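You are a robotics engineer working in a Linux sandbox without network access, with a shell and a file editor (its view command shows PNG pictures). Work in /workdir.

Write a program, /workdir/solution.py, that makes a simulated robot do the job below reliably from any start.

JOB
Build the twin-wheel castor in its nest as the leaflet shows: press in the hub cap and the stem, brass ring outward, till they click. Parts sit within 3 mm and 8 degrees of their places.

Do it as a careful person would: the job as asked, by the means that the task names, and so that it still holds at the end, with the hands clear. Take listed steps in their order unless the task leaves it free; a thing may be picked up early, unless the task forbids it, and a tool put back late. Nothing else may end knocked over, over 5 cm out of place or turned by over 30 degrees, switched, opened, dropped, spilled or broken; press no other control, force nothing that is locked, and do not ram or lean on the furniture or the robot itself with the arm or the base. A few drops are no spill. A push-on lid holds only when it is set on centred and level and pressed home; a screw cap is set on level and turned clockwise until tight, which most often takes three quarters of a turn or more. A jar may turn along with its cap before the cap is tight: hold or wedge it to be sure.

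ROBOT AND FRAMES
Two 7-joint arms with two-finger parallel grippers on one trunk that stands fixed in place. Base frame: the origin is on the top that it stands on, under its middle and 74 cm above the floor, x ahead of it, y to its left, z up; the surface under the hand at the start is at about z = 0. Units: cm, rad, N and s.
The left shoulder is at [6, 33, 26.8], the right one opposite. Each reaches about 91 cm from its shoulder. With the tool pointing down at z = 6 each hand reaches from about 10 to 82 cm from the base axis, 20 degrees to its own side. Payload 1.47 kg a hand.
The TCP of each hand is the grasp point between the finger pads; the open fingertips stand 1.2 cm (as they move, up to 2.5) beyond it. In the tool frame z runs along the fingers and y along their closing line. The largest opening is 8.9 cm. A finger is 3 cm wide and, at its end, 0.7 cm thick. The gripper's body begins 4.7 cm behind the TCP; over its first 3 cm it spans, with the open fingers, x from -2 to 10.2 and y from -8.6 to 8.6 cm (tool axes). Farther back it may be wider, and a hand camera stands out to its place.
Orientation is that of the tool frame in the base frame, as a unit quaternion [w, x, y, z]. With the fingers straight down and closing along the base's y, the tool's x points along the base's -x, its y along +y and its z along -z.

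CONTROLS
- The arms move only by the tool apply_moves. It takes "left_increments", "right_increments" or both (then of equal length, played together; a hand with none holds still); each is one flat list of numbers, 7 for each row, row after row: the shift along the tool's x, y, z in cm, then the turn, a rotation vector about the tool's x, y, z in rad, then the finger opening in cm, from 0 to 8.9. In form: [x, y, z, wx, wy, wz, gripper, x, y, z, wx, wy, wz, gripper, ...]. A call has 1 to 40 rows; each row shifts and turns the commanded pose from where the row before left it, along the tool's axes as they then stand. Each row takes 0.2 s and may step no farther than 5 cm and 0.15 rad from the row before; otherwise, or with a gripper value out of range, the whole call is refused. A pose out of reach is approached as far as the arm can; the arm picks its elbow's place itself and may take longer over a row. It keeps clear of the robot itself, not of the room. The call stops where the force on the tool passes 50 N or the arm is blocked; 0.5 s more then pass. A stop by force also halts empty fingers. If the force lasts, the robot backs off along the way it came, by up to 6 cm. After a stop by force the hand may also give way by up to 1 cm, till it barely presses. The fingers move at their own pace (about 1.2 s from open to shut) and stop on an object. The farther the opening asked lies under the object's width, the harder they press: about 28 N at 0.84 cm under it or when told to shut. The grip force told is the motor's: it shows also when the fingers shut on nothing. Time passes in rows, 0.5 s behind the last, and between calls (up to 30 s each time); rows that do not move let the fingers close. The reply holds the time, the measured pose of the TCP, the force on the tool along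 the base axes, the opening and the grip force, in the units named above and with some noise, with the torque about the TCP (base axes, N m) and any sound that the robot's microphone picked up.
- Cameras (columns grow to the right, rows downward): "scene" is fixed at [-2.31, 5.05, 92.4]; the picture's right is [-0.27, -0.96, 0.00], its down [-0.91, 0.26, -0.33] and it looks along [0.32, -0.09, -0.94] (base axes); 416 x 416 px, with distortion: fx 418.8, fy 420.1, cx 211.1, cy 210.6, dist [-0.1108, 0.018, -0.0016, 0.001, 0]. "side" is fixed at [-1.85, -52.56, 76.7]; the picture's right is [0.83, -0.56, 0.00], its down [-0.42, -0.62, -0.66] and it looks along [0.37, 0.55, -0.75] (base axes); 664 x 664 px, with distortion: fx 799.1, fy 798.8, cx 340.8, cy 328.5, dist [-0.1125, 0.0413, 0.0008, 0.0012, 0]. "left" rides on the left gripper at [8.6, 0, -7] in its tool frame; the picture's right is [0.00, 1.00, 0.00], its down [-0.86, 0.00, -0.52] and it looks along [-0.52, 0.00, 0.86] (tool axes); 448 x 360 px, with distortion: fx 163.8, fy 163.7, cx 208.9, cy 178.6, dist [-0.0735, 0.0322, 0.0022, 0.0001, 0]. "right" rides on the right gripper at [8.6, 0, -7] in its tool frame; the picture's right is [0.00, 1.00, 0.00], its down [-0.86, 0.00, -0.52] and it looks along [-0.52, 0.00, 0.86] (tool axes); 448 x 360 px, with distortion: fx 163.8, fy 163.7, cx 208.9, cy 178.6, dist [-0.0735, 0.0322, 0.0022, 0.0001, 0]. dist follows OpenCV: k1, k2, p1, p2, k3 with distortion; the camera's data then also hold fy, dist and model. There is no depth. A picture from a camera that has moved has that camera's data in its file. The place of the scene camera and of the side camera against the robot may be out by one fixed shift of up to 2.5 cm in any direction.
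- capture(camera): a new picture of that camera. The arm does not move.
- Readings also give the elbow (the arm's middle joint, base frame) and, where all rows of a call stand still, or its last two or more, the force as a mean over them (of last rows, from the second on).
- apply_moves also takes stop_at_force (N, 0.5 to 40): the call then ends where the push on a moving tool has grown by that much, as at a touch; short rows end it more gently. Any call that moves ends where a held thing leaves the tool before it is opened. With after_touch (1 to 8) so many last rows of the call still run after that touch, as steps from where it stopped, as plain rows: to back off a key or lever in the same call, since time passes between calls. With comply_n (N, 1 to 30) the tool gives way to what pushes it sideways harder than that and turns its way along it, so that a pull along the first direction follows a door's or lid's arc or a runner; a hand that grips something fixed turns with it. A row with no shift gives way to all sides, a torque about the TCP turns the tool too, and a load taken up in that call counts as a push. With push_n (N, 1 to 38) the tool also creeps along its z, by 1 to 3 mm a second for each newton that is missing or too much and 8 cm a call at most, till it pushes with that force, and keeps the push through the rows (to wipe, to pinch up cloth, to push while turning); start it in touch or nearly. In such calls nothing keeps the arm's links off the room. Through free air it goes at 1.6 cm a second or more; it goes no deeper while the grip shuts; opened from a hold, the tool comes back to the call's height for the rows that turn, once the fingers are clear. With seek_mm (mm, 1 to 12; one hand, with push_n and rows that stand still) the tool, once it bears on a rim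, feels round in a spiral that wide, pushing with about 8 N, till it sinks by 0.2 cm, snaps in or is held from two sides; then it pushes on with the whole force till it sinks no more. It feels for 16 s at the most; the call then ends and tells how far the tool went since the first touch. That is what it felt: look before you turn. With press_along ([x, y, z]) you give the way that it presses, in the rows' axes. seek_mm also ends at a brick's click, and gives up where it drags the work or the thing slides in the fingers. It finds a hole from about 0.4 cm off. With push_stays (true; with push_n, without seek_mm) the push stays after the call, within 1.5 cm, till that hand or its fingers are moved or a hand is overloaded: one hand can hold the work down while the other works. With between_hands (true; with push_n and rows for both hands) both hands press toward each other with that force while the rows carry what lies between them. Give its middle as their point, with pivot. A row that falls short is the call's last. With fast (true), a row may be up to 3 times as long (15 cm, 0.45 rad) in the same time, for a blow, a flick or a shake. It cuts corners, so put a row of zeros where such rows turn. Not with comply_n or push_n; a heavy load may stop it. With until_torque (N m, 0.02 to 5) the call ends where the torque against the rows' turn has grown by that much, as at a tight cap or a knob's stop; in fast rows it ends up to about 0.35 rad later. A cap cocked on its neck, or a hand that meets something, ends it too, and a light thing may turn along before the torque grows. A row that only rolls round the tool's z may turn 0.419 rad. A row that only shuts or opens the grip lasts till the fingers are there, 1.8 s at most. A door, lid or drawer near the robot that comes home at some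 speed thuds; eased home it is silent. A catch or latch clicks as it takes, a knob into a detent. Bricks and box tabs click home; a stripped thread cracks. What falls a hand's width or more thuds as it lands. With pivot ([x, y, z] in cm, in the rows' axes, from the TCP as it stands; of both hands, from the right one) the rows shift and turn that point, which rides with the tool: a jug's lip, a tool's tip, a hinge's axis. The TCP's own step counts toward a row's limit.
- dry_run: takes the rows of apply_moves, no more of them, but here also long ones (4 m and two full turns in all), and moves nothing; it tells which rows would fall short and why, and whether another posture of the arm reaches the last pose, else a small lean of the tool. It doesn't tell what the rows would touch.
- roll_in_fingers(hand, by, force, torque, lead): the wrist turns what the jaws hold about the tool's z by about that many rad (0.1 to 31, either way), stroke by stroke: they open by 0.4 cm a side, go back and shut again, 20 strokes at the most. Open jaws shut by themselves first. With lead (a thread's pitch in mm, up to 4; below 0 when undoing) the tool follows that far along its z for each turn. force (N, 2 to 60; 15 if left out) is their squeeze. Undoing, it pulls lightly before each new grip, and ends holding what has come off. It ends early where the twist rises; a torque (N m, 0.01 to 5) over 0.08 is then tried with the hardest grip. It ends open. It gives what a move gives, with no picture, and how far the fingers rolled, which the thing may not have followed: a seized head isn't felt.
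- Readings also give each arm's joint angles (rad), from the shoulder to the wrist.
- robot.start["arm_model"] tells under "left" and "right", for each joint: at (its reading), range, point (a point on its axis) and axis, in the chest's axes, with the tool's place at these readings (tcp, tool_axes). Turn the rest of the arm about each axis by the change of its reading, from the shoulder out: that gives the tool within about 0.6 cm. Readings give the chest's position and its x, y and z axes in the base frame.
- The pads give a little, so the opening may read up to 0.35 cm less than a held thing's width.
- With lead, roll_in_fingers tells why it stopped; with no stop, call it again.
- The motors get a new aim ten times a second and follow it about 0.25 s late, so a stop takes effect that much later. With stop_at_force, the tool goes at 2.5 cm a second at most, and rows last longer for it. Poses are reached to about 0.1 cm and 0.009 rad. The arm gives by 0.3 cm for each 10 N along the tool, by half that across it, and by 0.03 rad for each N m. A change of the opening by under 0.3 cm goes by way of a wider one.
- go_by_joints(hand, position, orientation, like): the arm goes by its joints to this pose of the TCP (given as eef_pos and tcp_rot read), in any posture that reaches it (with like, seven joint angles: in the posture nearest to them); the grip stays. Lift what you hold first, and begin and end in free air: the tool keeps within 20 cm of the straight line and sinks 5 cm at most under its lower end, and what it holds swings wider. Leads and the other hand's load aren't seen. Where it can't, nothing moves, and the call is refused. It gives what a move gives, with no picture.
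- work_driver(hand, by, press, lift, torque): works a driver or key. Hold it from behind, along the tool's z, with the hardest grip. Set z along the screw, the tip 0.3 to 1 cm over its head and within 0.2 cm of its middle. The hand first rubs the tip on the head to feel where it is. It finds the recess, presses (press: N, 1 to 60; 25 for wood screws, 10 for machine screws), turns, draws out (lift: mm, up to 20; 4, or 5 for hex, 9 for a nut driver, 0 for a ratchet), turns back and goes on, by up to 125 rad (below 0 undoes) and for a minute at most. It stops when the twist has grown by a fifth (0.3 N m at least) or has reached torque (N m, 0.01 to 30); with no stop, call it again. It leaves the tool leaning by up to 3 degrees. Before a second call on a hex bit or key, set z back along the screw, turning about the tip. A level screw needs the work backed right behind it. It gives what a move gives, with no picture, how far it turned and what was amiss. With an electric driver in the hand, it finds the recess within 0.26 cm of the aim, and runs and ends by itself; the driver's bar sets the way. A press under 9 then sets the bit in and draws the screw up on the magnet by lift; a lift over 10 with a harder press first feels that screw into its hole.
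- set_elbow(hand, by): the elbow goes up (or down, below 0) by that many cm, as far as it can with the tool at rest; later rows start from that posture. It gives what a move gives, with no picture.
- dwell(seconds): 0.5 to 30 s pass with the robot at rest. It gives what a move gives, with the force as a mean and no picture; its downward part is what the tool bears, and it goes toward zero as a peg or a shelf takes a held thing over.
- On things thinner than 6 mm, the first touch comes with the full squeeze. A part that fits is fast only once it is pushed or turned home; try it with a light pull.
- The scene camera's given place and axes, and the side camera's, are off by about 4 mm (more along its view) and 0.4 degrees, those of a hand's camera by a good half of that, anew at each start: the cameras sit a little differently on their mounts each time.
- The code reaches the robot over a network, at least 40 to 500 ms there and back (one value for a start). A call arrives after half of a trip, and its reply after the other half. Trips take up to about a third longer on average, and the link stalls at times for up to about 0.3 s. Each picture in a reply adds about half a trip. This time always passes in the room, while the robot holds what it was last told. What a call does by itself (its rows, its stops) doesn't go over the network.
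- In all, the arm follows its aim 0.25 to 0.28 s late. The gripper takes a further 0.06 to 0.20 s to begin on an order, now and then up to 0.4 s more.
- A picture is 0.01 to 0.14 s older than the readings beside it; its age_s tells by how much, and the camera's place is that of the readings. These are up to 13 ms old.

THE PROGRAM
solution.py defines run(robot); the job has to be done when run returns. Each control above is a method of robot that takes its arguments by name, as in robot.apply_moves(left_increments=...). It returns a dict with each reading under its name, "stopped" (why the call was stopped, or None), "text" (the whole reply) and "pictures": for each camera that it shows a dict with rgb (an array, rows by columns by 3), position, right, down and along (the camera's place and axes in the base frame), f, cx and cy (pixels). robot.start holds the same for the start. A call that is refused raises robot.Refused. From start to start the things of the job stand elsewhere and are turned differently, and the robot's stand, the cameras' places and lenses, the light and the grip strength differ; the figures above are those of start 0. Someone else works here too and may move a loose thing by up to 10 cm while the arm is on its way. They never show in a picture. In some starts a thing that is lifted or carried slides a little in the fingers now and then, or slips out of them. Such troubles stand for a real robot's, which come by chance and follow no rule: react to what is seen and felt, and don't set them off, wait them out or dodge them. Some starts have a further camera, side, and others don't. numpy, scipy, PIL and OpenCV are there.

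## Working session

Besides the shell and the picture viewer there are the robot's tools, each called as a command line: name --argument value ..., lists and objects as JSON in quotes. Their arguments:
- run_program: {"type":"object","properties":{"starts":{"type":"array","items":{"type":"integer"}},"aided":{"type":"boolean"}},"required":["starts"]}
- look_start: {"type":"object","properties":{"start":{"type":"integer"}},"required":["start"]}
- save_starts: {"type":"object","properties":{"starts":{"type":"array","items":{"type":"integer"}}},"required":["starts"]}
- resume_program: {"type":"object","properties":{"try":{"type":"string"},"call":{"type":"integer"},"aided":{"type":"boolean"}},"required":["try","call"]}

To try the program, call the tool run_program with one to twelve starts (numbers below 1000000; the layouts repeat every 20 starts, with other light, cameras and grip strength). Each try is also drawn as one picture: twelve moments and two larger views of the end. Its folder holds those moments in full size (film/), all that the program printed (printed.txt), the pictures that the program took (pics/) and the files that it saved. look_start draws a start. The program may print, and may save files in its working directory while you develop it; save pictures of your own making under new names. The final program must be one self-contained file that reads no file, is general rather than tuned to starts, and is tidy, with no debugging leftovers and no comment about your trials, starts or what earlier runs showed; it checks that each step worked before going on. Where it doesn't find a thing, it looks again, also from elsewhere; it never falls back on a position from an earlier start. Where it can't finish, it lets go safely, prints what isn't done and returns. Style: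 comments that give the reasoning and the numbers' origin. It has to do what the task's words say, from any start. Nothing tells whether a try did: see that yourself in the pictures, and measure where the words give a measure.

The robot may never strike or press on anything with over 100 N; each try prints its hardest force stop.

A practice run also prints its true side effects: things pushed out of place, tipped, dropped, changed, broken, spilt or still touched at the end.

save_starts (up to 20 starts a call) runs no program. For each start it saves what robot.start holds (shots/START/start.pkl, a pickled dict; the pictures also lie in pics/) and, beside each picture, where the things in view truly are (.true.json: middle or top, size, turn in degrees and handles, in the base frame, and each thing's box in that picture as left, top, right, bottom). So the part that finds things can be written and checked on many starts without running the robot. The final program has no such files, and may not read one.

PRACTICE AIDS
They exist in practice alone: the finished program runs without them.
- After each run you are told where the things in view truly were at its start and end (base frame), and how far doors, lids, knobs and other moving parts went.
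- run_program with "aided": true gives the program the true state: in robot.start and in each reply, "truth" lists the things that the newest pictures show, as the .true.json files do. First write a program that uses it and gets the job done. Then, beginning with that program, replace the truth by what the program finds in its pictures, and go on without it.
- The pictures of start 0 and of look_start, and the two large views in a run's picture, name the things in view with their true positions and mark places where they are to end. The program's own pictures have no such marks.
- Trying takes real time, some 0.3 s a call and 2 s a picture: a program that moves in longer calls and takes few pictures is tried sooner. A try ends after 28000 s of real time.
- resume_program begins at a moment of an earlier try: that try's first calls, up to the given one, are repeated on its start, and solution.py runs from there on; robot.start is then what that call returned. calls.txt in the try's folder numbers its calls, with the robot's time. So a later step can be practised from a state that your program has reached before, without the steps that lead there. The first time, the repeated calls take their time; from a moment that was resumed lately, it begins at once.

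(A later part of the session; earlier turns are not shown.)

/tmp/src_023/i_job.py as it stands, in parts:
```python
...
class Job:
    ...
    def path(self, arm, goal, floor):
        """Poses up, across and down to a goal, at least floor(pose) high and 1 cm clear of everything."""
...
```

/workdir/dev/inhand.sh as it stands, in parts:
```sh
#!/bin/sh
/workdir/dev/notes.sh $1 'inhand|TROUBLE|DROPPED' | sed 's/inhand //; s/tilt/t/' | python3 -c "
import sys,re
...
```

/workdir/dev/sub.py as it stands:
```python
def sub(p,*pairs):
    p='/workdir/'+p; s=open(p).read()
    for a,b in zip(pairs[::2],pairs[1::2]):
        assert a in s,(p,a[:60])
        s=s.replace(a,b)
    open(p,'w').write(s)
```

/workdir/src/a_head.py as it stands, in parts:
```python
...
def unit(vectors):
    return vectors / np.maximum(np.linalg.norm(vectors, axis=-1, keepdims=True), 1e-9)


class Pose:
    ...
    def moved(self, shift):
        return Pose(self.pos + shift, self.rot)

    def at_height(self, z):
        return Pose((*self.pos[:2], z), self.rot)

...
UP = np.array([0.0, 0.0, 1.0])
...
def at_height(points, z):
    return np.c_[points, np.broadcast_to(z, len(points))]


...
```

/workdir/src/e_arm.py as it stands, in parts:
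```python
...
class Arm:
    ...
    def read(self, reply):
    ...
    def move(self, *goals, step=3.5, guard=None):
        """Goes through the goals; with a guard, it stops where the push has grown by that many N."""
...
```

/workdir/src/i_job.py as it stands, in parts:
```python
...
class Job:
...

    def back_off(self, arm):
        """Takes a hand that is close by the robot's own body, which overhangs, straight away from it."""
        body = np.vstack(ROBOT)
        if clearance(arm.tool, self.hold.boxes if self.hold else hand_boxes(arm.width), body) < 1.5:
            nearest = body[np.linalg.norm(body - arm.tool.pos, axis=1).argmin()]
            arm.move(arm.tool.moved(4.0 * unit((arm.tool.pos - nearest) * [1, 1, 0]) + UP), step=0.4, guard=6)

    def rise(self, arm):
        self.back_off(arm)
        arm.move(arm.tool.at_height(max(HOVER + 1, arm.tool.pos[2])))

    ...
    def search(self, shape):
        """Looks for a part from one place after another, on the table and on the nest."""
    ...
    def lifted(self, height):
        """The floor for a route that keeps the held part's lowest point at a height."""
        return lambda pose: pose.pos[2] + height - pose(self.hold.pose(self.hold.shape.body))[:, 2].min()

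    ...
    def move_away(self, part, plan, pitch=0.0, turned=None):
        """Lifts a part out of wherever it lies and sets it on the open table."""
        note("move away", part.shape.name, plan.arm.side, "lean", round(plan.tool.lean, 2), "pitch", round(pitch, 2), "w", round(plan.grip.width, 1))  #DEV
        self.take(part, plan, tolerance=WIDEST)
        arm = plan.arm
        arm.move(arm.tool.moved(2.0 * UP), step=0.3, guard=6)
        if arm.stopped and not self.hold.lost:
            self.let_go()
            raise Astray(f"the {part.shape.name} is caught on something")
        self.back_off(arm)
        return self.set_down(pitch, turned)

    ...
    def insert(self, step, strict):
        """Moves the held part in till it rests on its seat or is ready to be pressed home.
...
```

```bash
cd /workdir; grep '^#' runs/040_start47/log.txt | cut -c1-130 | head -50; awk '/===== fork/{f=1} f' runs/040_start47/log.txt | grep -v dry_r | sed -E 's/ T\[[^]]*\]//; s/ j\[[^]]*\]//' | grep -E 'apply|TROUBLE' | cut -c1-200 | head -14; echo; awk '/move away/{n++} n==2' runs/040_start47/log.txt | grep -v dry_r | sed -E 's/ T\[[^]]*\]//; s/ j\[[^]]*\]//' | grep -E 'apply|TROUBLE' | cut -c1-220 | head -16
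```

```text
# calibrated right [27.99  7.  ] -0.0022 21
# calibrated left [28.  7.] -0.0022 22
# seated axle pin [0. 0.] 0.0 True
# seated axle pin [0. 0.] 0.0 True
# seated axle pin [0. 0.] 0.0 True
# seated wheel [ 0.03 -0.03] 0.7 True
# ===== fork
# TROUBLE the left hand can't get where it has to go
# move away fork left lean -0.35 pitch 0.0 w 2.1
# TROUBLE the fork is caught on something
# seated fork [-0.11 -0.13] 0.21 False
# seated fork [ 0.1  -0.12] 0.32 False
# seated fork [ 0.4  -0.11] 0.39 False
# spots [[12.8, 30.3, 0.9], [14.2, 29.2, 0.8]]
# stray fork v 28 4 q 0.38 [12.5 29.8  0.8] tilt 7 true ([12.8, 29.7, 0.9], 90)
# seated wheel [ 0.03 -0.04] 0.71 True
# move away fork left lean -0.35 pitch 0.0 w 2.1
# TROUBLE the fork is caught on something
# seated fork [-0.1  -0.07] 0.21 False
# seated fork [ 0.09 -0.09] 0.25 False
# seated fork [ 0.2  -0.29] 0.26 False
# spots [[12.5, 30.2, 0.9], [14.2, 29.5, 0.8]]
# stray fork v 42 4 q 0.37 [12.4 29.8  0.9] tilt 2 true ([12.7, 29.9, 0.9], 90)
# seated wheel [ 0.05 -0.04] 0.71 True
# move away fork left lean -0.35 pitch 0.0 w 2.1
# TROUBLE the fork is caught on something
# seated fork [-0.02 -0.24] 0.21 False
# seated fork [ 0.26 -0.14] 0.35 False
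# seated fork [ 0.3  -0.32] 0.32 False
# spots [[13.2, 29.8, 0.9], [14.5, 29.5, 0.8]]
# stray fork v 56 4 q 0.44 [13.2 29.5  0.7] tilt 2 true ([13.4, 29.5, 0.9], 90)
# seated wheel [ 0.05 -0.04] 0.63 True
# move away fork left lean -0.35 pitch 0.0 w 2.1
# TROUBLE the fork is caught on something
# seated fork [-0.04 -0.26] 0.18 False
# seated fork [ 0.24 -0.14] 0.27 False
# seated fork [-0.04 -0.11] 0.24 False
# spots [[13.8, 29.6, 0.9], [15.0, 29.5, 0.8]]
# stray fork v 70 4 q 0.52 [13.8 29.5  0.7] tilt 8 true ([14.0, 29.4, 0.9], 90)
# seated wheel [ 0.03 -0.03] 0.67 True
# move away fork left lean -0.35 pitch 0.0 w 2.1
# TROUBLE the fork is caught on something
# seated fork [-0.26  0.01] 0.29 False
# seated fork [ 0.04 -0.14] 0.29 False
# seated fork [ 0.34 -0.11] 0.32 False
# spots [[14.6, 29.4, 0.9], [15.2, 29.5, 0.8]]
# stray fork v 84 4 q 0.57 [14.6 29.2  0.6] tilt 3 true ([14.8, 29.2, 0.9], 90)
# seated wheel [ 0.03 -0.04] 0.73 True
# move away fork left lean -0.35 pitch 0.0 w 2.1
# TROUBLE the fork slipped out of the fingers
79 apply l  32r d[-18.59, -7.26, 0.01] g8.9 t420.2 p[17.8, 23.48, 14.78] yaw-133.2 z[-0.006, -0.002] F[0.2, 0.5, 0.6] w8.88 f0.0 | left hand out of reach, approached as far as the arm can: row 32 (row
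# TROUBLE the left hand can't get where it has to go
80 apply l  3r d[0.0, 0.0, 0.0] g8.9 t421.5 p[17.8, 23.47, 14.8] yaw-133.3 z[-0.003, -0.003] F[0.02, 0.3, 0.37] w8.88 f0.1
81 apply l {'stop_at': 6} 11r d[0.19, 4.0, -1.03] g8.9 t424.4 p[21.14, 20.71, 15.68] yaw-133.3 z[-0.006, -0.002] F[0.0, 0.3, 0.8] w8.88 f0.0
82 apply l  1r d[0.0, 0.0, 0.0] g8.9 t425.3 p[21.13, 20.72, 15.67] yaw-133.3 z[-0.003, -0.003] F[0.26, 0.12, -0.03] w8.88 f0.1
86 apply l  5r d[-0.85, -0.23, 3.68] g8.9 t429.8 p[20.43, 20.26, 12.1] yaw-135.3 z[0.003, 0.003] F[0.6, 0.6, -1.0] w8.88 f0.1
91 apply l  18r d[-2.12, -4.05, 5.51] g4.2 t438.4 p[16.66, 25.43, 7.1] yaw120.6 z[-0.174, 0.295] F[-0.1, -0.3, -1.1] w4.18 f0.1
92 apply l  3r d[0.0, 0.0, 0.0] g4.2 t439.7 p[16.65, 25.39, 7.12] yaw120.7 z[-0.172, 0.291] F[-0.26, 0.1, 0.06] w4.18 f0.0
93 apply l {'stop_at': 5} 1r d[0.04, -0.03, -0.02] g4.2 t440.6 p[16.69, 25.28, 7.12] yaw120.7 z[-0.173, 0.293] F[-0.4, -0.5, -0.1] w4.18 f0.0
94 apply l {'stop_at': 5} 1r d[-0.0, -0.05, 0.0] g4.2 t441.5 p[16.8, 25.3, 7.11] yaw120.7 z[-0.172, 0.291] F[-0.6, 0.2, -0.4] w4.18 f0.2
95 apply l {'stop_at': 5} 15r d[-0.02, -0.01, 4.41] g4.2 t445.2 p[16.18, 26.64, 2.94] yaw120.7 z[-0.175, 0.294] F[0.2, 0.2, 0.0] w4.18 f0.0
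96 apply l {'stop_at': 5} 1r d[-0.04, 0.04, -0.0] g4.2 t446.1 p[16.21, 26.63, 2.95] yaw120.7 z[-0.173, 0.293] F[-0.5, 0.6, 0.4] w4.18 f0.1
97 apply l {'stop_at': 5} 1r d[-0.04, 0.05, 0.0] g4.2 t447.0 p[16.02, 26.69, 2.97] yaw120.6 z[-0.174, 0.299] F[-0.6, -0.4, 0.0] w4.18 f0.1
98 apply l  3r d[0.0, 0.0, 0.0] g0.0 t448.9 p[16.1, 26.64, 3.05] yaw120.8 z[-0.175, 0.298] F[0.13, -0.04, -0.05] w2.22 f27.8

169 apply l  17r d[-1.9, -4.22, 5.33] g4.2 t597.7 p[16.9, 26.08, 7.16] yaw123.5 z[-0.194, 0.288] F[-0.2, 0.1, 0.3] w4.15 f0.0
170 apply l  3r d[0.0, 0.0, 0.0] g4.2 t599.0 p[16.91, 26.07, 7.18] yaw123.6 z[-0.193, 0.285] F[-0.06, -0.2, 0.2] w4.15 f0.2
171 apply l {'stop_at': 5} 15r d[-0.0, 0.01, 4.42] g4.2 t602.7 p[16.03, 27.24, 3.26] yaw123.6 z[-0.192, 0.284] F[1.2, 0.0, 0.1] w4.15 f0.0
172 apply l {'stop_at': 5} 1r d[0.0, -0.01, 0.1] g4.2 t603.5 p[16.03, 27.25, 3.1] yaw123.6 z[-0.192, 0.284] F[0.3, -0.5, -0.8] w4.15 f0.0
173 apply l {'stop_at': 5} 1r d[-0.01, -0.01, 0.05] g4.2 t604.4 p[16.09, 27.27, 3.03] yaw123.6 z[-0.192, 0.284] F[0.4, 0.3, 0.4] w4.15 f0.1
174 apply l {'stop_at': 5} 1r d[-0.03, 0.01, 0.03] g4.2 t605.3 p[16.02, 27.28, 3.01] yaw123.6 z[-0.184, 0.286] F[-0.2, -0.1, -0.1] w4.15 f0.1
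175 apply l  3r d[0.0, 0.0, 0.0] g0.0 t607.2 p[16.02, 27.28, 3.0] yaw123.6 z[-0.184, 0.286] F[-0.07, 0.03, -0.08] w2.2 f28.0
176 apply l  3r d[0.0, 0.0, 0.0] g0.0 t608.5 p[16.02, 27.28, 3.0] yaw123.6 z[-0.184, 0.286] F[-0.09, 0.07, -0.16] w2.2 f27.7
177 apply l {'stop_at': 6} 7r d[-0.65, 0.01, -1.9] g0.0 t610.9 p[15.91, 27.25, 4.7] yaw123.6 z[-0.182, 0.286] F[1.4, 0.0, -1.4] w2.2 f28.2 STOP  the force on the tool changed by as much as was asked; the 
178 apply l  3r d[0.0, 0.0, 0.0] g3.4 t612.6 p[15.92, 27.15, 4.77] yaw123.6 z[-0.183, 0.284] F[0.15, 0.04, -0.12] w3.39 f0.0
179 apply l  3r d[-2.39, 0.01, -6.9] g3.4 t613.8 p[16.03, 27.13, 12.04] yaw123.6 z[-0.181, 0.285] F[0.5, 0.4, 0.2] w3.39 f0.0
# TROUBLE the fork is caught on something
180 apply l  3r d[0.0, 0.0, 0.0] g4.0 t615.3 p[16.04, 27.12, 12.04] yaw123.6 z[-0.183, 0.284] F[-0.05, 0.1, -0.42] w4.02 f0.2
181 apply l  1r d[0.05, -0.06, -0.05] g4.0 t616.2 p[16.14, 27.13, 12.16] yaw123.7 z[-0.183, 0.284] F[-0.7, 0.7, -0.5] w4.02 f0.1
185 apply l  10r d[22.12, -4.55, -4.43] g8.9 t621.7 p[27.86, 6.72, 12.03] yaw89.7 z[-0.004, 0.001] F[0.8, 0.6, -0.3] w8.84 f0.1
189 apply l  12r d[-0.16, -0.25, 0.03] g8.9 t626.6 p[28.14, 7.37, 11.99] yaw158.9 z[0.004, 0.001] F[0.2, -0.6, 0.5] w8.84 f0.0
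```

```bash
cd /workdir; grep '^#' runs/040_start47/log.txt | grep -v seated | cut -c1-130 | sed -n '27,42p'; awk '/move away/{n++} n==6||n==7' runs/040_start47/log.txt | grep -v dry_r | sed -E 's/ T\[[^]]*\]//; s/ j\[[^]]*\]//; s/ z\[[^]]*\]//' | grep -B4 TROUBLE | cut -c1-200
```

```text
# spots [[26.9, 28.8, 0.9], [26.2, 27.5, 0.8]]
# stray fork v 98 4 q 0.62 [27.2 28.4  0.8] tilt 3 true ([27.2, 28.5, 0.9], 90)
# took fork left yaw -167 lean 0.0 open 0.0 x -0.35 near-far [-0.06 -0.07] q 0.59 w 4.82
# TROUBLE the fork slipped out of the fingers
# spots [[27.8, 26.1, 0.9], [27.2, 25.0, 0.8]]
# stray fork v 113 4 q 0.64 [28.1 25.8  0.8] tilt 1 true ([28.2, 25.9, 0.9], 90)
# took fork left yaw -171 lean -0.0 open 0.0 x -0.32 near-far [-0.12  0.07] q 0.57 w 4.84
# inhand fork [ 0.05 -0.04  0.04] tilt 90 sag 0.01 0.84 w 4.84
# hop 0 [-0.02 -0.07  0.01] [0.8 0.  1.1] True
# ===== wheel
# took wheel right yaw -135 lean -0.0 open 0.0 x -0.04 near-far [-0.07 -0.03] q 0.77 w 4.91
# inhand wheel [ 0.01 -0.04 -0.04] tilt 0 sag -0.01 0.86 w 4.91
# hop 0 [-0.04 -0.1  -0.01] [-0.3  0.  -0.2] True
# ===== hub cap
# took hub cap left yaw 120 lean -0.0 open 0.0 x -0.08 near-far [-0.17 -0.01] q 0.42 w 2.42
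# inhand hub cap [-0.01 -0.05 -0.04] tilt 0 sag 0.04 0.88 w 2.42
507 apply l {'stop_at': 6} 7r d[-0.69, 0.02, -1.88] g0.0 t1257.7 p[18.8, 28.53, 4.92] yaw153.2 F[0.7, -0.7, -5.3] w2.2 f28.2
508 apply l {'stop_at': 6} 11r d[3.43, -0.5, -2.25] g0.0 t1260.6 p[22.6, 27.21, 5.95] yaw153.1 F[-0.5, -0.5, -0.3] w2.2 f27.8
510 apply l  10r d[11.53, -5.72, -4.29] g0.0 t1263.9 p[35.62, 31.96, 6.0] yaw-154.1 F[-0.2, 0.0, 0.1] w0.02 f17.4 STOP  the held thing left the tool; the commanded pose is now the
511 apply l  3r d[0.0, 0.0, 0.0] g0.0 t1265.2 p[35.61, 31.95, 6.0] yaw-154.1 F[-0.19, -0.12, -0.08] w0.02 f17.1
# TROUBLE the fork slipped out of the fingers
--
586 captu l  | view 104
# took fork left yaw -167 lean 0.0 open 0.0 x -0.35 near-far [-0.06 -0.07] q 0.59 w 4.82
588 apply l  9r d[2.53, 10.68, -8.23] g0.0 t1402.8 p[27.25, 21.51, 5.35] yaw161.6 F[-0.3, -0.2, 0.0] w0.01 f23.1 STOP  the held thing left the tool; the commanded pose is now the
589 apply l  3r d[0.0, 0.0, 0.0] g0.0 t1404.1 p[27.25, 21.54, 5.34] yaw161.5 F[0.06, -0.05, 0.06] w0.01 f23.0
# TROUBLE the fork slipped out of the fingers
```

```bash
cd /workdir/dev; cat > /tmp/ed5.py <<'E'
import sys; sys.path.insert(0,'/workdir/dev')
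from sub import sub
sub('src/i_job.py',
'''    def back_off(self, arm):
        """Takes a hand that is close by the robot's own body, which overhangs, straight away from it."""
''','''    def back_off(self, arm, lift):
        """Lifts a hand that is close by the robot's own body, which overhangs, only so far, and draws it away."""
''',
'''            arm.move(arm.tool.moved(4.0 * unit((arm.tool.pos - nearest) * [1, 1, 0]) + UP), step=0.4, guard=6)
''','''            lifted = arm.tool.moved(lift * UP)
            arm.move(lifted, lifted.moved(4.0 * unit((arm.tool.pos - nearest) * [1, 1, 0])), step=0.4, guard=6)
''',
'''        self.back_off(arm)
        arm.move(arm.tool.at_height(max''','''        self.back_off(arm, 2.5)
        arm.move(arm.tool.at_height(max''',
'''caught on something")
        self.back_off(arm)
''','''caught on something")
''',
'''        arm.move(arm.tool.moved(2.0 * UP), step=0.3, guard=6)
''','''        self.back_off(arm, 0.3)
        arm.move(arm.tool.moved(2.0 * UP), step=0.3, guard=6)
''')
E
python3 /tmp/ed5.py; cd ..; cat runs/0{26,27,28,29,30,34,35,36,37}_start*/printed.txt 2>/dev/null | grep -E 'slipped|slid' | sed 's/Step //' | sort | uniq -c; ls -d runs/0{26,27,28,29,30,34,35,36,37}_start* 2>/dev/null| wc -l; python3 - <<'E'
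import glob,re
for f in sorted(glob.glob('/workdir/runs/0[234]*_start*/log.txt')):
    if f.split('/')[-2][:3] in ('031','032','033') or f.split('/')[-2]<'026': continue
    L=open(f).read().split('\n'); took=None
    for i,l in enumerate(L):
        if l.startswith('# took'): took=l; n=0
        if ' apply ' in l and took: n+=1
        if 'held thing left' in l and took:
            m=re.search(r'(\d+)r d(\[.*?\]).* p(\[.*?\]).* w(\S+) f(\S+)',l)
            print(f.split('/')[-2],took[7:40],re.search(r' w (\S+)',took)[1],'call',n,m[1],'rows',m[3]); took=None
E
dev/mk.sh x12.py
```

```text
      1 1: the axle pin slipped out of the fingers.
      1 2: the wheel has slid in the fingers.
      3 2: the wheel slipped out of the fingers.
     10 3: the fork slipped out of the fingers.
      1 4: the wheel has slid in the fingers.
      2 4: the wheel slipped out of the fingers.
      2 5: the hub cap has slid in the fingers.
      3 6: the stem slipped out of the fingers.
67
026_start4 wheel left yaw 45 lean 0.0 open 0 4.88 call 2 16 rows [36.1, 12.0, 5.63]
026_start5 fork left yaw 82 lean 0.01 open 0 4.87 call 1 7 rows [33.85, 8.15, 10.2]
026_start7 wheel left yaw 120 lean -0.0 open 4.94 call 19 7 rows [21.76, 28.83, 4.79]
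027_start2 wheel left yaw 165 lean 0.0 open  4.89 call 1 8 rows [27.9, 6.67, 10.7]
027_start7 fork left yaw 118 lean -0.35 open 4.86 call 1 7 rows [23.47, 19.68, 8.77]
027_start7 stem right yaw -89 lean -0.01 ope 1.08 call 2 3 rows [29.78, -2.82, 7.17]
030_start13 wheel right yaw -135 lean -0.0 op 5.03 call 18 3 rows [19.11, 41.98, 2.85]
035_start36 wheel left yaw 90 lean -0.0 open  5.0 call 2 5 rows [32.98, 1.74, 10.64]
035_start42 fork right yaw -53 lean 0.0 open  4.85 call 2 3 rows [19.85, 7.51, 10.89]
035_start42 fork left yaw 108 lean 0.0 open 0 4.84 call 2 3 rows [20.21, 6.63, 10.85]
035_start42 wheel right yaw -135 lean 0.0 ope 4.95 call 1 6 rows [26.45, -13.37, 10.77]
037_start29 stem right yaw -123 lean 0.0 open 1.09 call 1 7 rows [34.82, -7.85, 7.03]
037_start33 wheel right yaw -135 lean 0.0 ope 5.03 call 29 7 rows [19.03, 41.72, 4.58]
037_start33 fork left yaw -38 lean 0.01 open  4.82 call 1 19 rows [32.3, 34.35, 5.68]
037_start42 hub cap right yaw -105 lean -0.0  2.38 call 30 3 rows [22.11, 16.39, 5.57]
037_start54 fork left yaw 129 lean 0.0 open 0 4.85 call 1 7 rows [34.09, 15.95, 10.68]
040_start47 fork left yaw -167 lean 0.0 open  4.82 call 1 9 rows [27.25, 21.51, 5.35]
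import ok
```

```bash
cd /workdir; ls; ls dev src runs | head -120; cat dev/final.sh; cat dev/mk.sh; cat dev/x12.py; wc -l src/*
```

```text
dev
ov.py
ov2.py
pics
runs
shots
solution.py
src
start0
v
dev:
ba0.py
ba1.py
base0.py
cases.py
corr0r.npy
drop.py
e_drop.py
exp1.py
exp2.py
exp3.py
exp4.py
final.sh
geo.py
inhand.sh
lib.py
main.py
mk.sh
notes.sh
rec.py
sheet.py
show.py
sub.py
t_any.py
t_bias.py
t_blue.py
t_c.py
t_cradle.py
t_cue.py
t_f.py
t_hand.py
t_mask.py
t_plan.py
t_q.py
t_sag.py
t_seat.py
t_seat2.py
t_st.py
t_survey.py
t_tr.py
x1.py
x10.py
x11.py
x12.py
x2.py
x3.py
x4.py
x5.py
x6.py
x7.py
x8.py
x9.py

runs:
002_start8
003_start0
004_start0
005_start0
006_start0
006_start1
006_start2
006_start3
006_start4
006_start5
006_start6
006_start7
006_start8
006_start9
007_start10
007_start11
007_start12
007_start13
007_start14
007_start15
007_start16
007_start17
007_start18
007_start19
008_start0
008_start12
008_start7
009_start0
010_start0
011_start0
012_start0
013_start0
013_start1
014_start0
014_start1
015_start1
015_start10
015_start17
015_start4
015_start5
015_start9
016_start0
016_start1
017_start0
017_start1
017_start2
017_start3
018_start0
018_start1
018_start2
018_start3
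018_start4
018_start5
018_start6
018_start7
018_start8
018_start9
019_start10
019_start13
019_start16
019_start2
019_start4
019_start9
020_start0
021_start3
021_start6
#!/bin/sh
# final build: sources without the dev lines
cd /workdir; cat src/[a-y]_*.py | grep -v '#DEV' | python3 -c "
import sys,re
s=sys.stdin.read()
s=re.sub(r'\n{2,}(# -{10})', r'\n\n\n\1', s); s=re.sub(r'\n{4,}','\n\n\n',s)
sys.stdout.write(s.rstrip()+'\n')" > solution.py
python3 - <<'P'
import ast,re,builtins
s=open('/workdir/solution.py').read(); t=ast.parse(s)
exec(compile(s,'s','exec'),g:={})
words=re.findall(r'[A-Za-z_]\w*',re.sub(r'""".*?"""|#[^\n]*','',s,flags=re.S))
defs=set()
for n in ast.walk(t):
    if isinstance(n,(ast.FunctionDef,ast.ClassDef)): defs.add(n.name)
    if isinstance(n,ast.Name) and isinstance(n.ctx,ast.Store): defs.add(n.id)
    if isinstance(n,ast.Attribute) and isinstance(n.ctx,ast.Store): defs.add(n.attr)
    if isinstance(n,ast.arg): defs.add(n.arg)
    if isinstance(n,ast.alias): defs.add(n.asname or n.name)
    if isinstance(n,ast.ExceptHandler): defs.add(n.name)
print('used once:',[d for d in defs if d and words.count(d)<2])
print('undefined:',{n.id for n in ast.walk(t) if isinstance(n,ast.Name) and n.id not in defs and not hasattr(builtins,n.id)})
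print('long:',[(i+1,len(l)) for i,l in enumerate(s.split('\n')) if len(l)>120], 'lines',s.count('\n'))
P
#!/bin/sh
# dev build: sources + recorder + an experiment
cd /workdir; cat dev/main.py dev/drop.py > dev/x9.py; cat src/[a-y]_*.py dev/rec.py dev/$1 > solution.py; python3 -c "import solution; print('import ok')"; rm -rf __pycache__; python3 -m pyflakes solution.py 2>/dev/null | head

def note(*a): REC.note(*a)
def tag(t): REC.tag = t; REC.note('=====', t)
_run = run; _init = Job.__init__
def __init__(self, robot): _init(self, robot); REC.arms = list(self.arms)
Job.__init__ = __init__
def run(robot):
    global REC
    REC = Recorder(robot); REC.tag = 'survey'
    try: _run(REC)
    except Exception: print(_tb.format_exc()[-700:])
    REC.save(mounts={a.side: a.mount for a in REC.arms}, nests={a.side: a.nest and (a.nest.pos, a.nest.yaw) for a in REC.arms})

TRUE_NAMES={PIN:'axle pin',WHEEL:'tyred wheel',FORK:'castor fork',CAP:'hub cap',STEM:'castor stem'}
TRUE_MID={PIN:(0,0,2.95),WHEEL:(0,0,0.75),FORK:(0.5,-1.27,0.9),CAP:(0,0,0.55),STEM:(0,0,0.7)}
def true_hold(hold,*more):
    T=[t for t in (REC.truth or []) if t['name']==TRUE_NAMES[hold.shape]]
    if not T: return note('inhand',*more)
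    m=(hold.place)(TRUE_MID[hold.shape]); t=min(T,key=lambda t:np.linalg.norm(t['centre']-m))
    note('inhand', hold.shape.name, ((t['centre']-m)@hold.arm.tool.rot).round(2), 'tilt', t['tilt'], *more)
def true_stray(part,n):
    T=[t for t in (REC.truth or []) if t['name']==TRUE_NAMES[part.shape]]
    m=part.pose(TRUE_MID[part.shape]); t=min(T,key=lambda t:np.linalg.norm(t['centre']-m),default=None)
    note('stray',part.shape.name,'v',len(REC.views)-n,n,'q',round(part.quality,2),m.round(1),'tilt',round(np.degrees(part.tilt[0])),'true',t and (t['centre'],t['tilt']))

def _run(robot):
    job = Job(robot)
    for arm in job.arms:
        if arm.tool.pos[2] < 25: arm.opening = arm.width; arm.move(arm.tool.at_height(HIGH))
    job.survey()
    k = 0
    while k < 4 and job.seated(STEPS[k]): k += 1; job.scene.done = k
    if k == 0 and job.seated(STEPS[1]): k = 2
    print('from step', k)
    for number in range(k, 6):
        tag(STEPS[number].shape.name)
        if not job.do(number): break
    job.withdraw()
  150 src/a_head.py
  214 src/b_shapes.py
  209 src/c_view.py
  276 src/d_find.py
  165 src/e_arm.py
   54 src/f_calib.py
  106 src/g_scene.py
  147 src/h_grasp.py
  524 src/i_job.py
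 1845 total
```

```bash
cd /workdir; cat src/a_head.py src/e_arm.py src/g_scene.py
```

```text
"""Builds the twin-wheel castor in its nest, in the leaflet's order:
axle pin, wheel, fork, wheel, hub cap, stem.

Units are cm, rad and N.  Everything is found with the two hand cameras.  The
nest's plate serves as the pattern on which each camera's mount is calibrated;
the parts are located by fitting their known outlines to the edges in a picture,
on the table and again in the fingers just before they go in.

Each step is checked before the next: the cap and the stem by their click, the
other parts by a picture of them in their seats.  A part that has been moved or
has fallen is looked for anew, turned right way up if need be, and put in again.
"""
from collections import namedtuple
from itertools import islice, product

import cv2
import numpy as np
from scipy import ndimage
from scipy.optimize import least_squares
from scipy.spatial import cKDTree
from scipy.spatial.transform import Rotation


# ------------------------------------------------------------------ geometry

def turn(vector):
    return Rotation.from_rotvec(vector).as_matrix()


def turn_of(matrix):
    return Rotation.from_matrix(matrix).as_rotvec()


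def wrap(angle):
    return (angle + np.pi) % (2 * np.pi) - np.pi


def unit(vectors):
    return vectors / np.maximum(np.linalg.norm(vectors, axis=-1, keepdims=True), 1e-9)


class Pose:
    """A rigid placement: pose(points) maps points, a @ b chains two placements."""

    def __init__(self, pos=(0, 0, 0), rot=None):
        self.pos = np.array(pos, float)
        self.rot = np.eye(3) if rot is None else rot

    @staticmethod
    def flat(x, y, yaw=0.0, z=0.0):
        c, s = np.cos(yaw), np.sin(yaw)
        return Pose((x, y, z), np.array([[c, -s, 0], [s, c, 0], [0, 0, 1]]))

    @staticmethod
    def nudge(six):
        return Pose(six[:3], turn(six[3:]))

    def __call__(self, points):
        return np.asarray(points, float) @ self.rot.T + self.pos

    def __matmul__(self, other):
        return Pose(self(other.pos), self.rot @ other.rot)

    def moved(self, shift):
        return Pose(self.pos + shift, self.rot)

    def at_height(self, z):
        return Pose((*self.pos[:2], z), self.rot)

    @property
    def inv(self):
        return Pose(-self.rot.T @ self.pos, self.rot.T)

    @property
    def yaw(self):
        """Heading of the y axis, which stays level when a tool or a held part is pitched."""
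        return np.arctan2(-self.rot[0, 1], self.rot[1, 1])

    @property
    def lean(self):
        """Of a tool pose: how far it is pitched from pointing down, positive with the camera raised."""
        return np.arctan2(self.rot[2, 0], -self.rot[2, 2])


UP = np.array([0.0, 0.0, 1.0])
POINTING_DOWN = Pose(rot=np.diag([-1.0, 1.0, -1.0]))


def tool_pose(x, y, z, yaw, lean=0.0):
    """Fingers down; at yaw 0 they close along y and the camera is on the robot's side."""
    return Pose.flat(x, y, yaw, z) @ POINTING_DOWN @ Pose(rot=turn([0, lean, 0]))


def rounded_outline(corners, radii, spacing):
    """Points and outward normals round a counter-clockwise polygon with rounded corners."""
    corners = np.array(corners, float)
    line = []
    for i, (corner, radius) in enumerate(zip(corners, radii)):
        back, ahead = unit(corners[i - 1] - corner), unit(corners[(i + 1) % len(corners)] - corner)
        half = np.arccos(back @ ahead) / 2
        centre = corner + unit(back + ahead) * radius / np.sin(half)
        first, last = (corner + side * radius / np.tan(half) - centre for side in (back, ahead))
        line += [centre + radius * unit(first + t * (last - first)) for t in np.linspace(0, 1, 9)]
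    line = np.array(line + line[:1])
    run = np.r_[0, np.cumsum(np.linalg.norm(np.diff(line, axis=0), axis=1))]

    def at(distance):
        return np.stack([np.interp(distance % run[-1], run, line[:, k]) for k in (0, 1)], 1)

    marks = np.linspace(0, run[-1], int(run[-1] / spacing), endpoint=False)
    along = unit(at(marks + 0.02) - at(marks - 0.02))
    return at(marks), np.stack([along[:, 1], -along[:, 0]], 1)


def circle(radius, count):
    angles = np.linspace(0, 2 * np.pi, count, endpoint=False)
    normals = np.stack([np.cos(angles), np.sin(angles)], 1)
    return radius * normals, normals


def at_height(points, z):
    return np.c_[points, np.broadcast_to(z, len(points))]


def patch(x0, x1, y0, y1, z, spacing=0.3):
    """A level rectangle as a grid of points."""
    x, y = np.meshgrid(np.linspace(x0, x1, int((x1 - x0) / spacing) + 2),
                       np.linspace(y0, y1, int((y1 - y0) / spacing) + 2))
    return at_height(np.c_[x.ravel(), y.ravel()], z)


def filled(outline, z):
    """An outline that is star-shaped about its mean, as points all over its top."""
    middle = outline.mean(0)
    return at_height(np.vstack([middle + k * (outline - middle) for k in (1, 0.7, 0.35)]), z)


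def column(x, y, radius, top):
    """An upright cylinder as rings of points."""
    return np.vstack([at_height(circle(radius, 40)[0] + [x, y], z) for z in np.linspace(0, top, 12)])


def block(x0, x1, y0, y1, top):
    """An upright box as layers of points."""
    return np.vstack([patch(x0, x1, y0, y1, z, 0.45) for z in np.linspace(0, top, 6)])


def solid(outline, height):
    """Both faces of an upright prism as points."""
    return np.vstack([filled(outline, 0.0), filled(outline, height)])


# ------------------------------------------------------------------- the arms

class Trouble(Exception):
    """A step went wrong in a way that a fresh attempt may mend."""


class Astray(Trouble):
    """A trouble after which the part may lie anywhere and any way up."""


class Arm:
    """One arm, with its hand camera."""

    def __init__(self, robot, side):
        self.robot, self.side = robot, side
        self.sign = 1 if side == "left" else -1
        self.shoulder = np.array([6.0, 33.0 * self.sign])                # from the robot's data
        self.mount = np.zeros(6)                 # the camera's offset on its mount
        self.nest = None                         # the nest's pose in this arm's readings
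        self.opening, self.clicked = WIDEST, False
        self.setbacks = 0                        # how often it has failed to reach in the present step
        self.read(robot.start)
        self.aim = self.tool                     # where the motors hold the tool, on average

    def read(self, reply):
        def reading(name):
            return reply[f"{self.side}_{name}"]
        w, x, y, z = reading("tcp_rot")
        self.tool = Pose(reading("eef_pos"), Rotation.from_quat([x, y, z, w]).as_matrix())
        self.force = np.array(reply.get(f"{self.side}_mean force", reading("wrist_force")))
        self.width, self.squeeze = reading("width"), reading("finger_force")
        self.joints = reading("joint angles")
        self.stopped = reply["stopped"]
        self.clicked |= "snap" in reply["text"]  # what the microphone makes of a click
        self.text = reply["text"]  #DEV

    def rows(self, goals, step, angle=0.14):
        """Straight steps through the goals, inside the limits of 5 cm and 0.15 rad a row."""
        rows, at = [], self.aim
        for goal in goals:
            shift, spin = goal.pos - at.pos, turn_of(at.rot.T @ goal.rot)
            count = int(max(np.linalg.norm(shift) / step, np.linalg.norm(spin) / angle)) + 1
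            for k in range(count):
                rows.append([*(shift / count) @ at.rot @ turn(spin * k / count), *spin / count, self.opening])
            at = goal
        return rows

    def play(self, rows, **options):
        for first in range(0, len(rows), 40):
            numbers = [float(number) for row in rows[first:first + 40] for number in row]
            self.read(self.robot.apply_moves(**{f"{self.side}_increments": numbers}, **options))
            if self.stopped:
                self.aim = self.tool
                break

    def move(self, *goals, step=3.5, guard=None):
        """Goes through the goals; with a guard, it stops where the push has grown by that many N."""
        self.play(self.rows(goals, step), **({"stop_at_force": guard} if guard else {}))
        # Poses are reached only to about 0.1 cm.  Taking all of that for a lasting
        # offset would make the next move overshoot, so only a part of it is carried over.
        off = goals[-1].inv @ self.tool
        if self.stopped or np.linalg.norm(off.pos) > 0.3:
            self.aim = self.tool
        else:
            self.aim = goals[-1] @ Pose.nudge(0.35 * np.r_[off.pos, turn_of(off.rot)])

    def still(self, count=1):
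        return [[0] * 6 + [self.opening]] * count

    def rest(self):
        self.read(self.robot.dwell(seconds=0.5))

    def miss(self, goal):
        """Distance and angle by which the tool is off a pose."""
        return np.linalg.norm(goal.pos - self.tool.pos), np.linalg.norm(turn_of(self.tool.rot.T @ goal.rot))

    def settle(self, goal, within):
        """Repeats a short move till the tool is that near, and turned within 0.012 rad; it gives up at a touch."""
        for _ in range(8):
            distance, angle = self.miss(goal)
            if (distance < within and angle < 0.012) or np.linalg.norm(self.force) > 4:
                break
            self.move(goal, step=0.3, guard=5)
            if self.stopped:
                break

    def grip(self, opening):
        """Sets the fingers and waits till they have stopped."""
        self.opening = float(np.clip(opening, 0, WIDEST))
        for _ in range(4):
            before = self.width
            self.play(self.still(3))
            if abs(self.width - self.opening) < 0.06 or (abs(self.width - before) < 0.02 and self.squeeze > 5):
                break

    def look(self):
        self.rest()                              # a picture is up to 0.14 s older than its readings
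        picture = self.robot.capture(camera=self.side)["pictures"][self.side]
        return View(picture, self.tool, self.width, self.mount)

    def bearing(self, spot):
        return np.arctan2(*(spot[:2] - self.shoulder)[::-1])

    def swing_to(self, goal):
        """The turn about the vertical that leaves the last joint nearest its middle, and where that is.

        The joint takes up the tool's heading relative to the bearing from the shoulder.
        """
        swing = wrap(goal.yaw - self.tool.yaw)
        roll = self.joints[6] + self.sign * (swing - self.bearing(goal.pos) + self.bearing(self.tool.pos))
        return swing + self.sign * (wrap(roll) - roll), wrap(roll)

    def easy_heading(self, spot):
        """The tool's heading over a spot that leaves the last joint near its middle."""
        return wrap(self.bearing(spot) + np.pi)

    def has_room(self, tool):
        """Whether the elbow can fold far enough: the wrist, 25 cm behind the TCP, stays 19.5 cm from the shoulder."""
        return np.linalg.norm(tool([0, 0, -25])[:2] - self.shoulder) > 19.5

    @property
    def twisted(self):
        """Round trips turn joints 1 and 3 against each other towards their stops; a steep lean may flip joint 5."""
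        return abs(self.joints[0] - 0.5) > 1.4 or abs(self.joints[2]) > 1.5 or abs(self.joints[4]) > 1.6

    def go_by_joints(self, goal, like):
        """Goes to a pose in the posture nearest to some joint angles; where it can't, the arm stays as it is."""
        quaternion = np.roll(Rotation.from_matrix(goal.rot).as_quat(), 1)
        try:
            self.read(self.robot.go_by_joints(hand=self.side, position=goal.pos.tolist(),
                                              orientation=quaternion.tolist(), like=like))
        except self.robot.Refused:
            return
        self.aim = self.tool

    def across(self, goal, detour=None):
        """Poses a row apart on the way to a goal, turning as the last joint allows.

        A detour leads by the middle of the arm's reach, with that share of the turn done before it.
        """
        start, swing = self.tool, self.swing_to(goal)[0]
        corners = [(*start.pos, start.yaw, start.lean), (*goal.pos, start.yaw + swing, goal.lean)]
        if detour is not None:
            corners.insert(1, (32, 12 * self.sign, goal.pos[2], start.yaw + detour * swing, 0.0))
        poses = []
        for begin, end in zip(corners, corners[1:]):
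            change = np.subtract(end, begin)
            count = int(max(np.linalg.norm(change[:3]) / 3.3, np.linalg.norm(change[3:]) / 0.13))
            line = np.linspace(begin, end, count + 2)
            # The way bends round the shoulder, near which the arm would have to fold too far.
            spokes, run = line[:, :2] - self.shoulder, np.linalg.norm(line[:, :2] - begin[:2], axis=1)
            radii = np.linalg.norm(spokes, axis=1)
            least = np.minimum(24, np.minimum(radii[0] + run, radii[-1] + run[::-1]))
            line[:, :2] = self.shoulder + unit(spokes) * np.maximum(radii, least)[:, None]
            poses += [tool_pose(*values) for values in line]
        return poses

    def manages(self, path):
        """Asks the robot whether it can follow a path, of which a call takes up to 40 rows."""
        stride = len(path) // 30 + 1
        rows = self.rows(path[:-4:stride] + path[-4:], 60.0, 3.0)
        reply = self.robot.dry_run(**{f"{self.side}_increments": [float(n) for row in rows for n in row]})
        return not any("fall short" in key for key in reply)


# ------------------------------------------------------- what is on the table

# A step: the part, its seat in the nest's frame, the way it goes in, how far before its seat
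# it first meets the work, how near to the seat it comes unpressed, and whether it clicks home.
Step = namedtuple("Step", "shape seat way entry slack clicks")

POCKET_FLOOR = 0.75
PIN_TIP = POCKET_FLOOR + PIN_LENGTH


def from_above(shape, seat, entry, slack):
    return Step(shape, Pose((0, 0, seat)), -UP, entry - seat, slack, shape is CAP)


# The leaflet's order.  The heights follow from the pocket's depth and the parts' thicknesses.
STEPS = [from_above(PIN, POCKET_FLOOR, PLATE_TOP, 0.2),
         from_above(WHEEL, 1.22, PIN_TIP, 0.3),
         from_above(FORK, 2.73, PIN_TIP, 0.3),
         from_above(WHEEL, 4.52, PIN_TIP, 0.3),
         from_above(CAP, 6.1, PIN_TIP, 0.3),
         Step(STEM, Pose((SOCKET_X, SOCKET_Y - COLLAR_HALF, 3.63 - STEM_AXIS)), np.array([0.0, 1.0, 0.0]),
              STEM_HALF - COLLAR_HALF, 0.7, True)]

# The robot's own arm bases, and the foot, bracket and pole of its trunk.
ROBOT = [column(6, y, radius, top) for y in (33, -33) for radius, top in ((6.3, 1), (5.0, 30))]
ROBOT += [column(0, 0, 5.2, 7), patch(-8, 8, -2.8, 2.8, 11.8, 0.6), column(0, 0, 2, 30)]


class Scene:
    """The nest, the leaflet, how many steps are done, and the loose parts as last seen."""

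    def __init__(self, nest, leaflet):
        self.nest, self.leaflet = nest, leaflet_points(leaflet)
        self.done, self.loose = 0, []

    @property
    def plate(self):
        return self.nest(solid(PLATE.outline[0], PLATE_TOP))

    def over_plate(self, points):
        """Which points are over the plate, but for its rim and its pocket."""
        local = self.nest.inv(points)[..., :2]
        return np.all(abs(local - PLATE_MIDDLE) < PLATE_HALF - 0.3, axis=-1) & (np.linalg.norm(local, axis=-1) > 1.4)

    def built(self):
        return [(self.nest @ step.seat)(step.shape.body) for step in STEPS[:self.done]]

    def hidden(self):
        """Convex things in whose outline no loose part is looked for."""
        things = ROBOT + [np.vstack([self.leaflet, self.leaflet * [1, 1, 0]])] + self.built()
        return things + [self.nest(block(*POST)), self.nest(block(*CRADLE))]

    def obstacles(self, but=None):
        return np.vstack(ROBOT + [self.leaflet, self.nest(PLATE.body)] + self.built()
                         + [part.body for part in self.loose if part is not but])

    def update(self, view):
        """Takes in what a picture shows and returns it; a far look doesn't overrule a near one."""
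        found = [part for part in find_parts(view, self.hidden() + [self.plate]) if self.may_lie(*part.middle)]
        fresh = list(found)
        for old in list(self.loose):
            same = [new for new in fresh if new.overlaps(old)]
            nearer = view.scale(old.middle) > 0.8 * min(old.scale, 8.0)
            in_sight = view.sees(view.project(old.body)).mean() > 0.9
            if same and not nearer and np.linalg.norm(same[0].middle - old.middle) < 1.0:
                fresh.remove(same[0])
            elif same or (nearer and in_sight):
                self.loose.remove(old)
        self.loose += fresh
        return found

    def may_lie(self, x, y, z):
        """Where a part's middle can be: on the table before the robot, and higher up only on the nest."""
        on_nest = np.hypot(x - self.nest.pos[0], y - self.nest.pos[1]) < 10
        return (abs(x - 29) < 27) & (abs(y - 2) < 48) & ((z < 3.2) | on_nest)

    def lies_flat(self, part):
        """Whether a part found by any_pose lies right way up on the table.

        That finds a squat part's tilt only to 0.5 rad, but one that is propped up has its middle higher.
        """
        low = part.middle[2] < part.shape.middle[2] + 0.3
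        return part.tilt[0] < 0.6 and low and not self.over_plate(part.body).any()

    def forget(self, part):
        self.loose = [other for other in self.loose if not other.overlaps(part)]

    def sightings(self, shape):
        """The sightings of a shape, the most convincing first."""
        return sorted((part for part in self.loose if part.shape is shape), key=lambda part: -part.quality)

    def later_parts(self):
        """The sightings that account for the parts of the steps after the present one."""
        later = [step.shape for step in STEPS[self.done + 1:]]
        return [part for shape in set(later) for part in self.sightings(shape)[:later.count(shape)]]

    def free_spots(self, near):
        """Places on the open table, not far from a point and with most room round them first."""
        spots = patch(16, 46, -36, 38, 0.0, 3.0)
        # Nearer to its shoulder, an arm is folded too far to take a part from every side.
        spots = spots[np.hypot(spots[:, 0] - 6, abs(spots[:, 1]) - 33) > 25]
        room = cKDTree(self.obstacles()[:, :2]).query(spots[:, :2])[0]
        merit = np.minimum(room, 10) - 0.1 * np.linalg.norm(spots - near, axis=1)
        return [spots[k] for k in np.argsort(-merit) if room[k] > 6 and np.linalg.norm((spots[k] - near)[:2]) > 6]
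```

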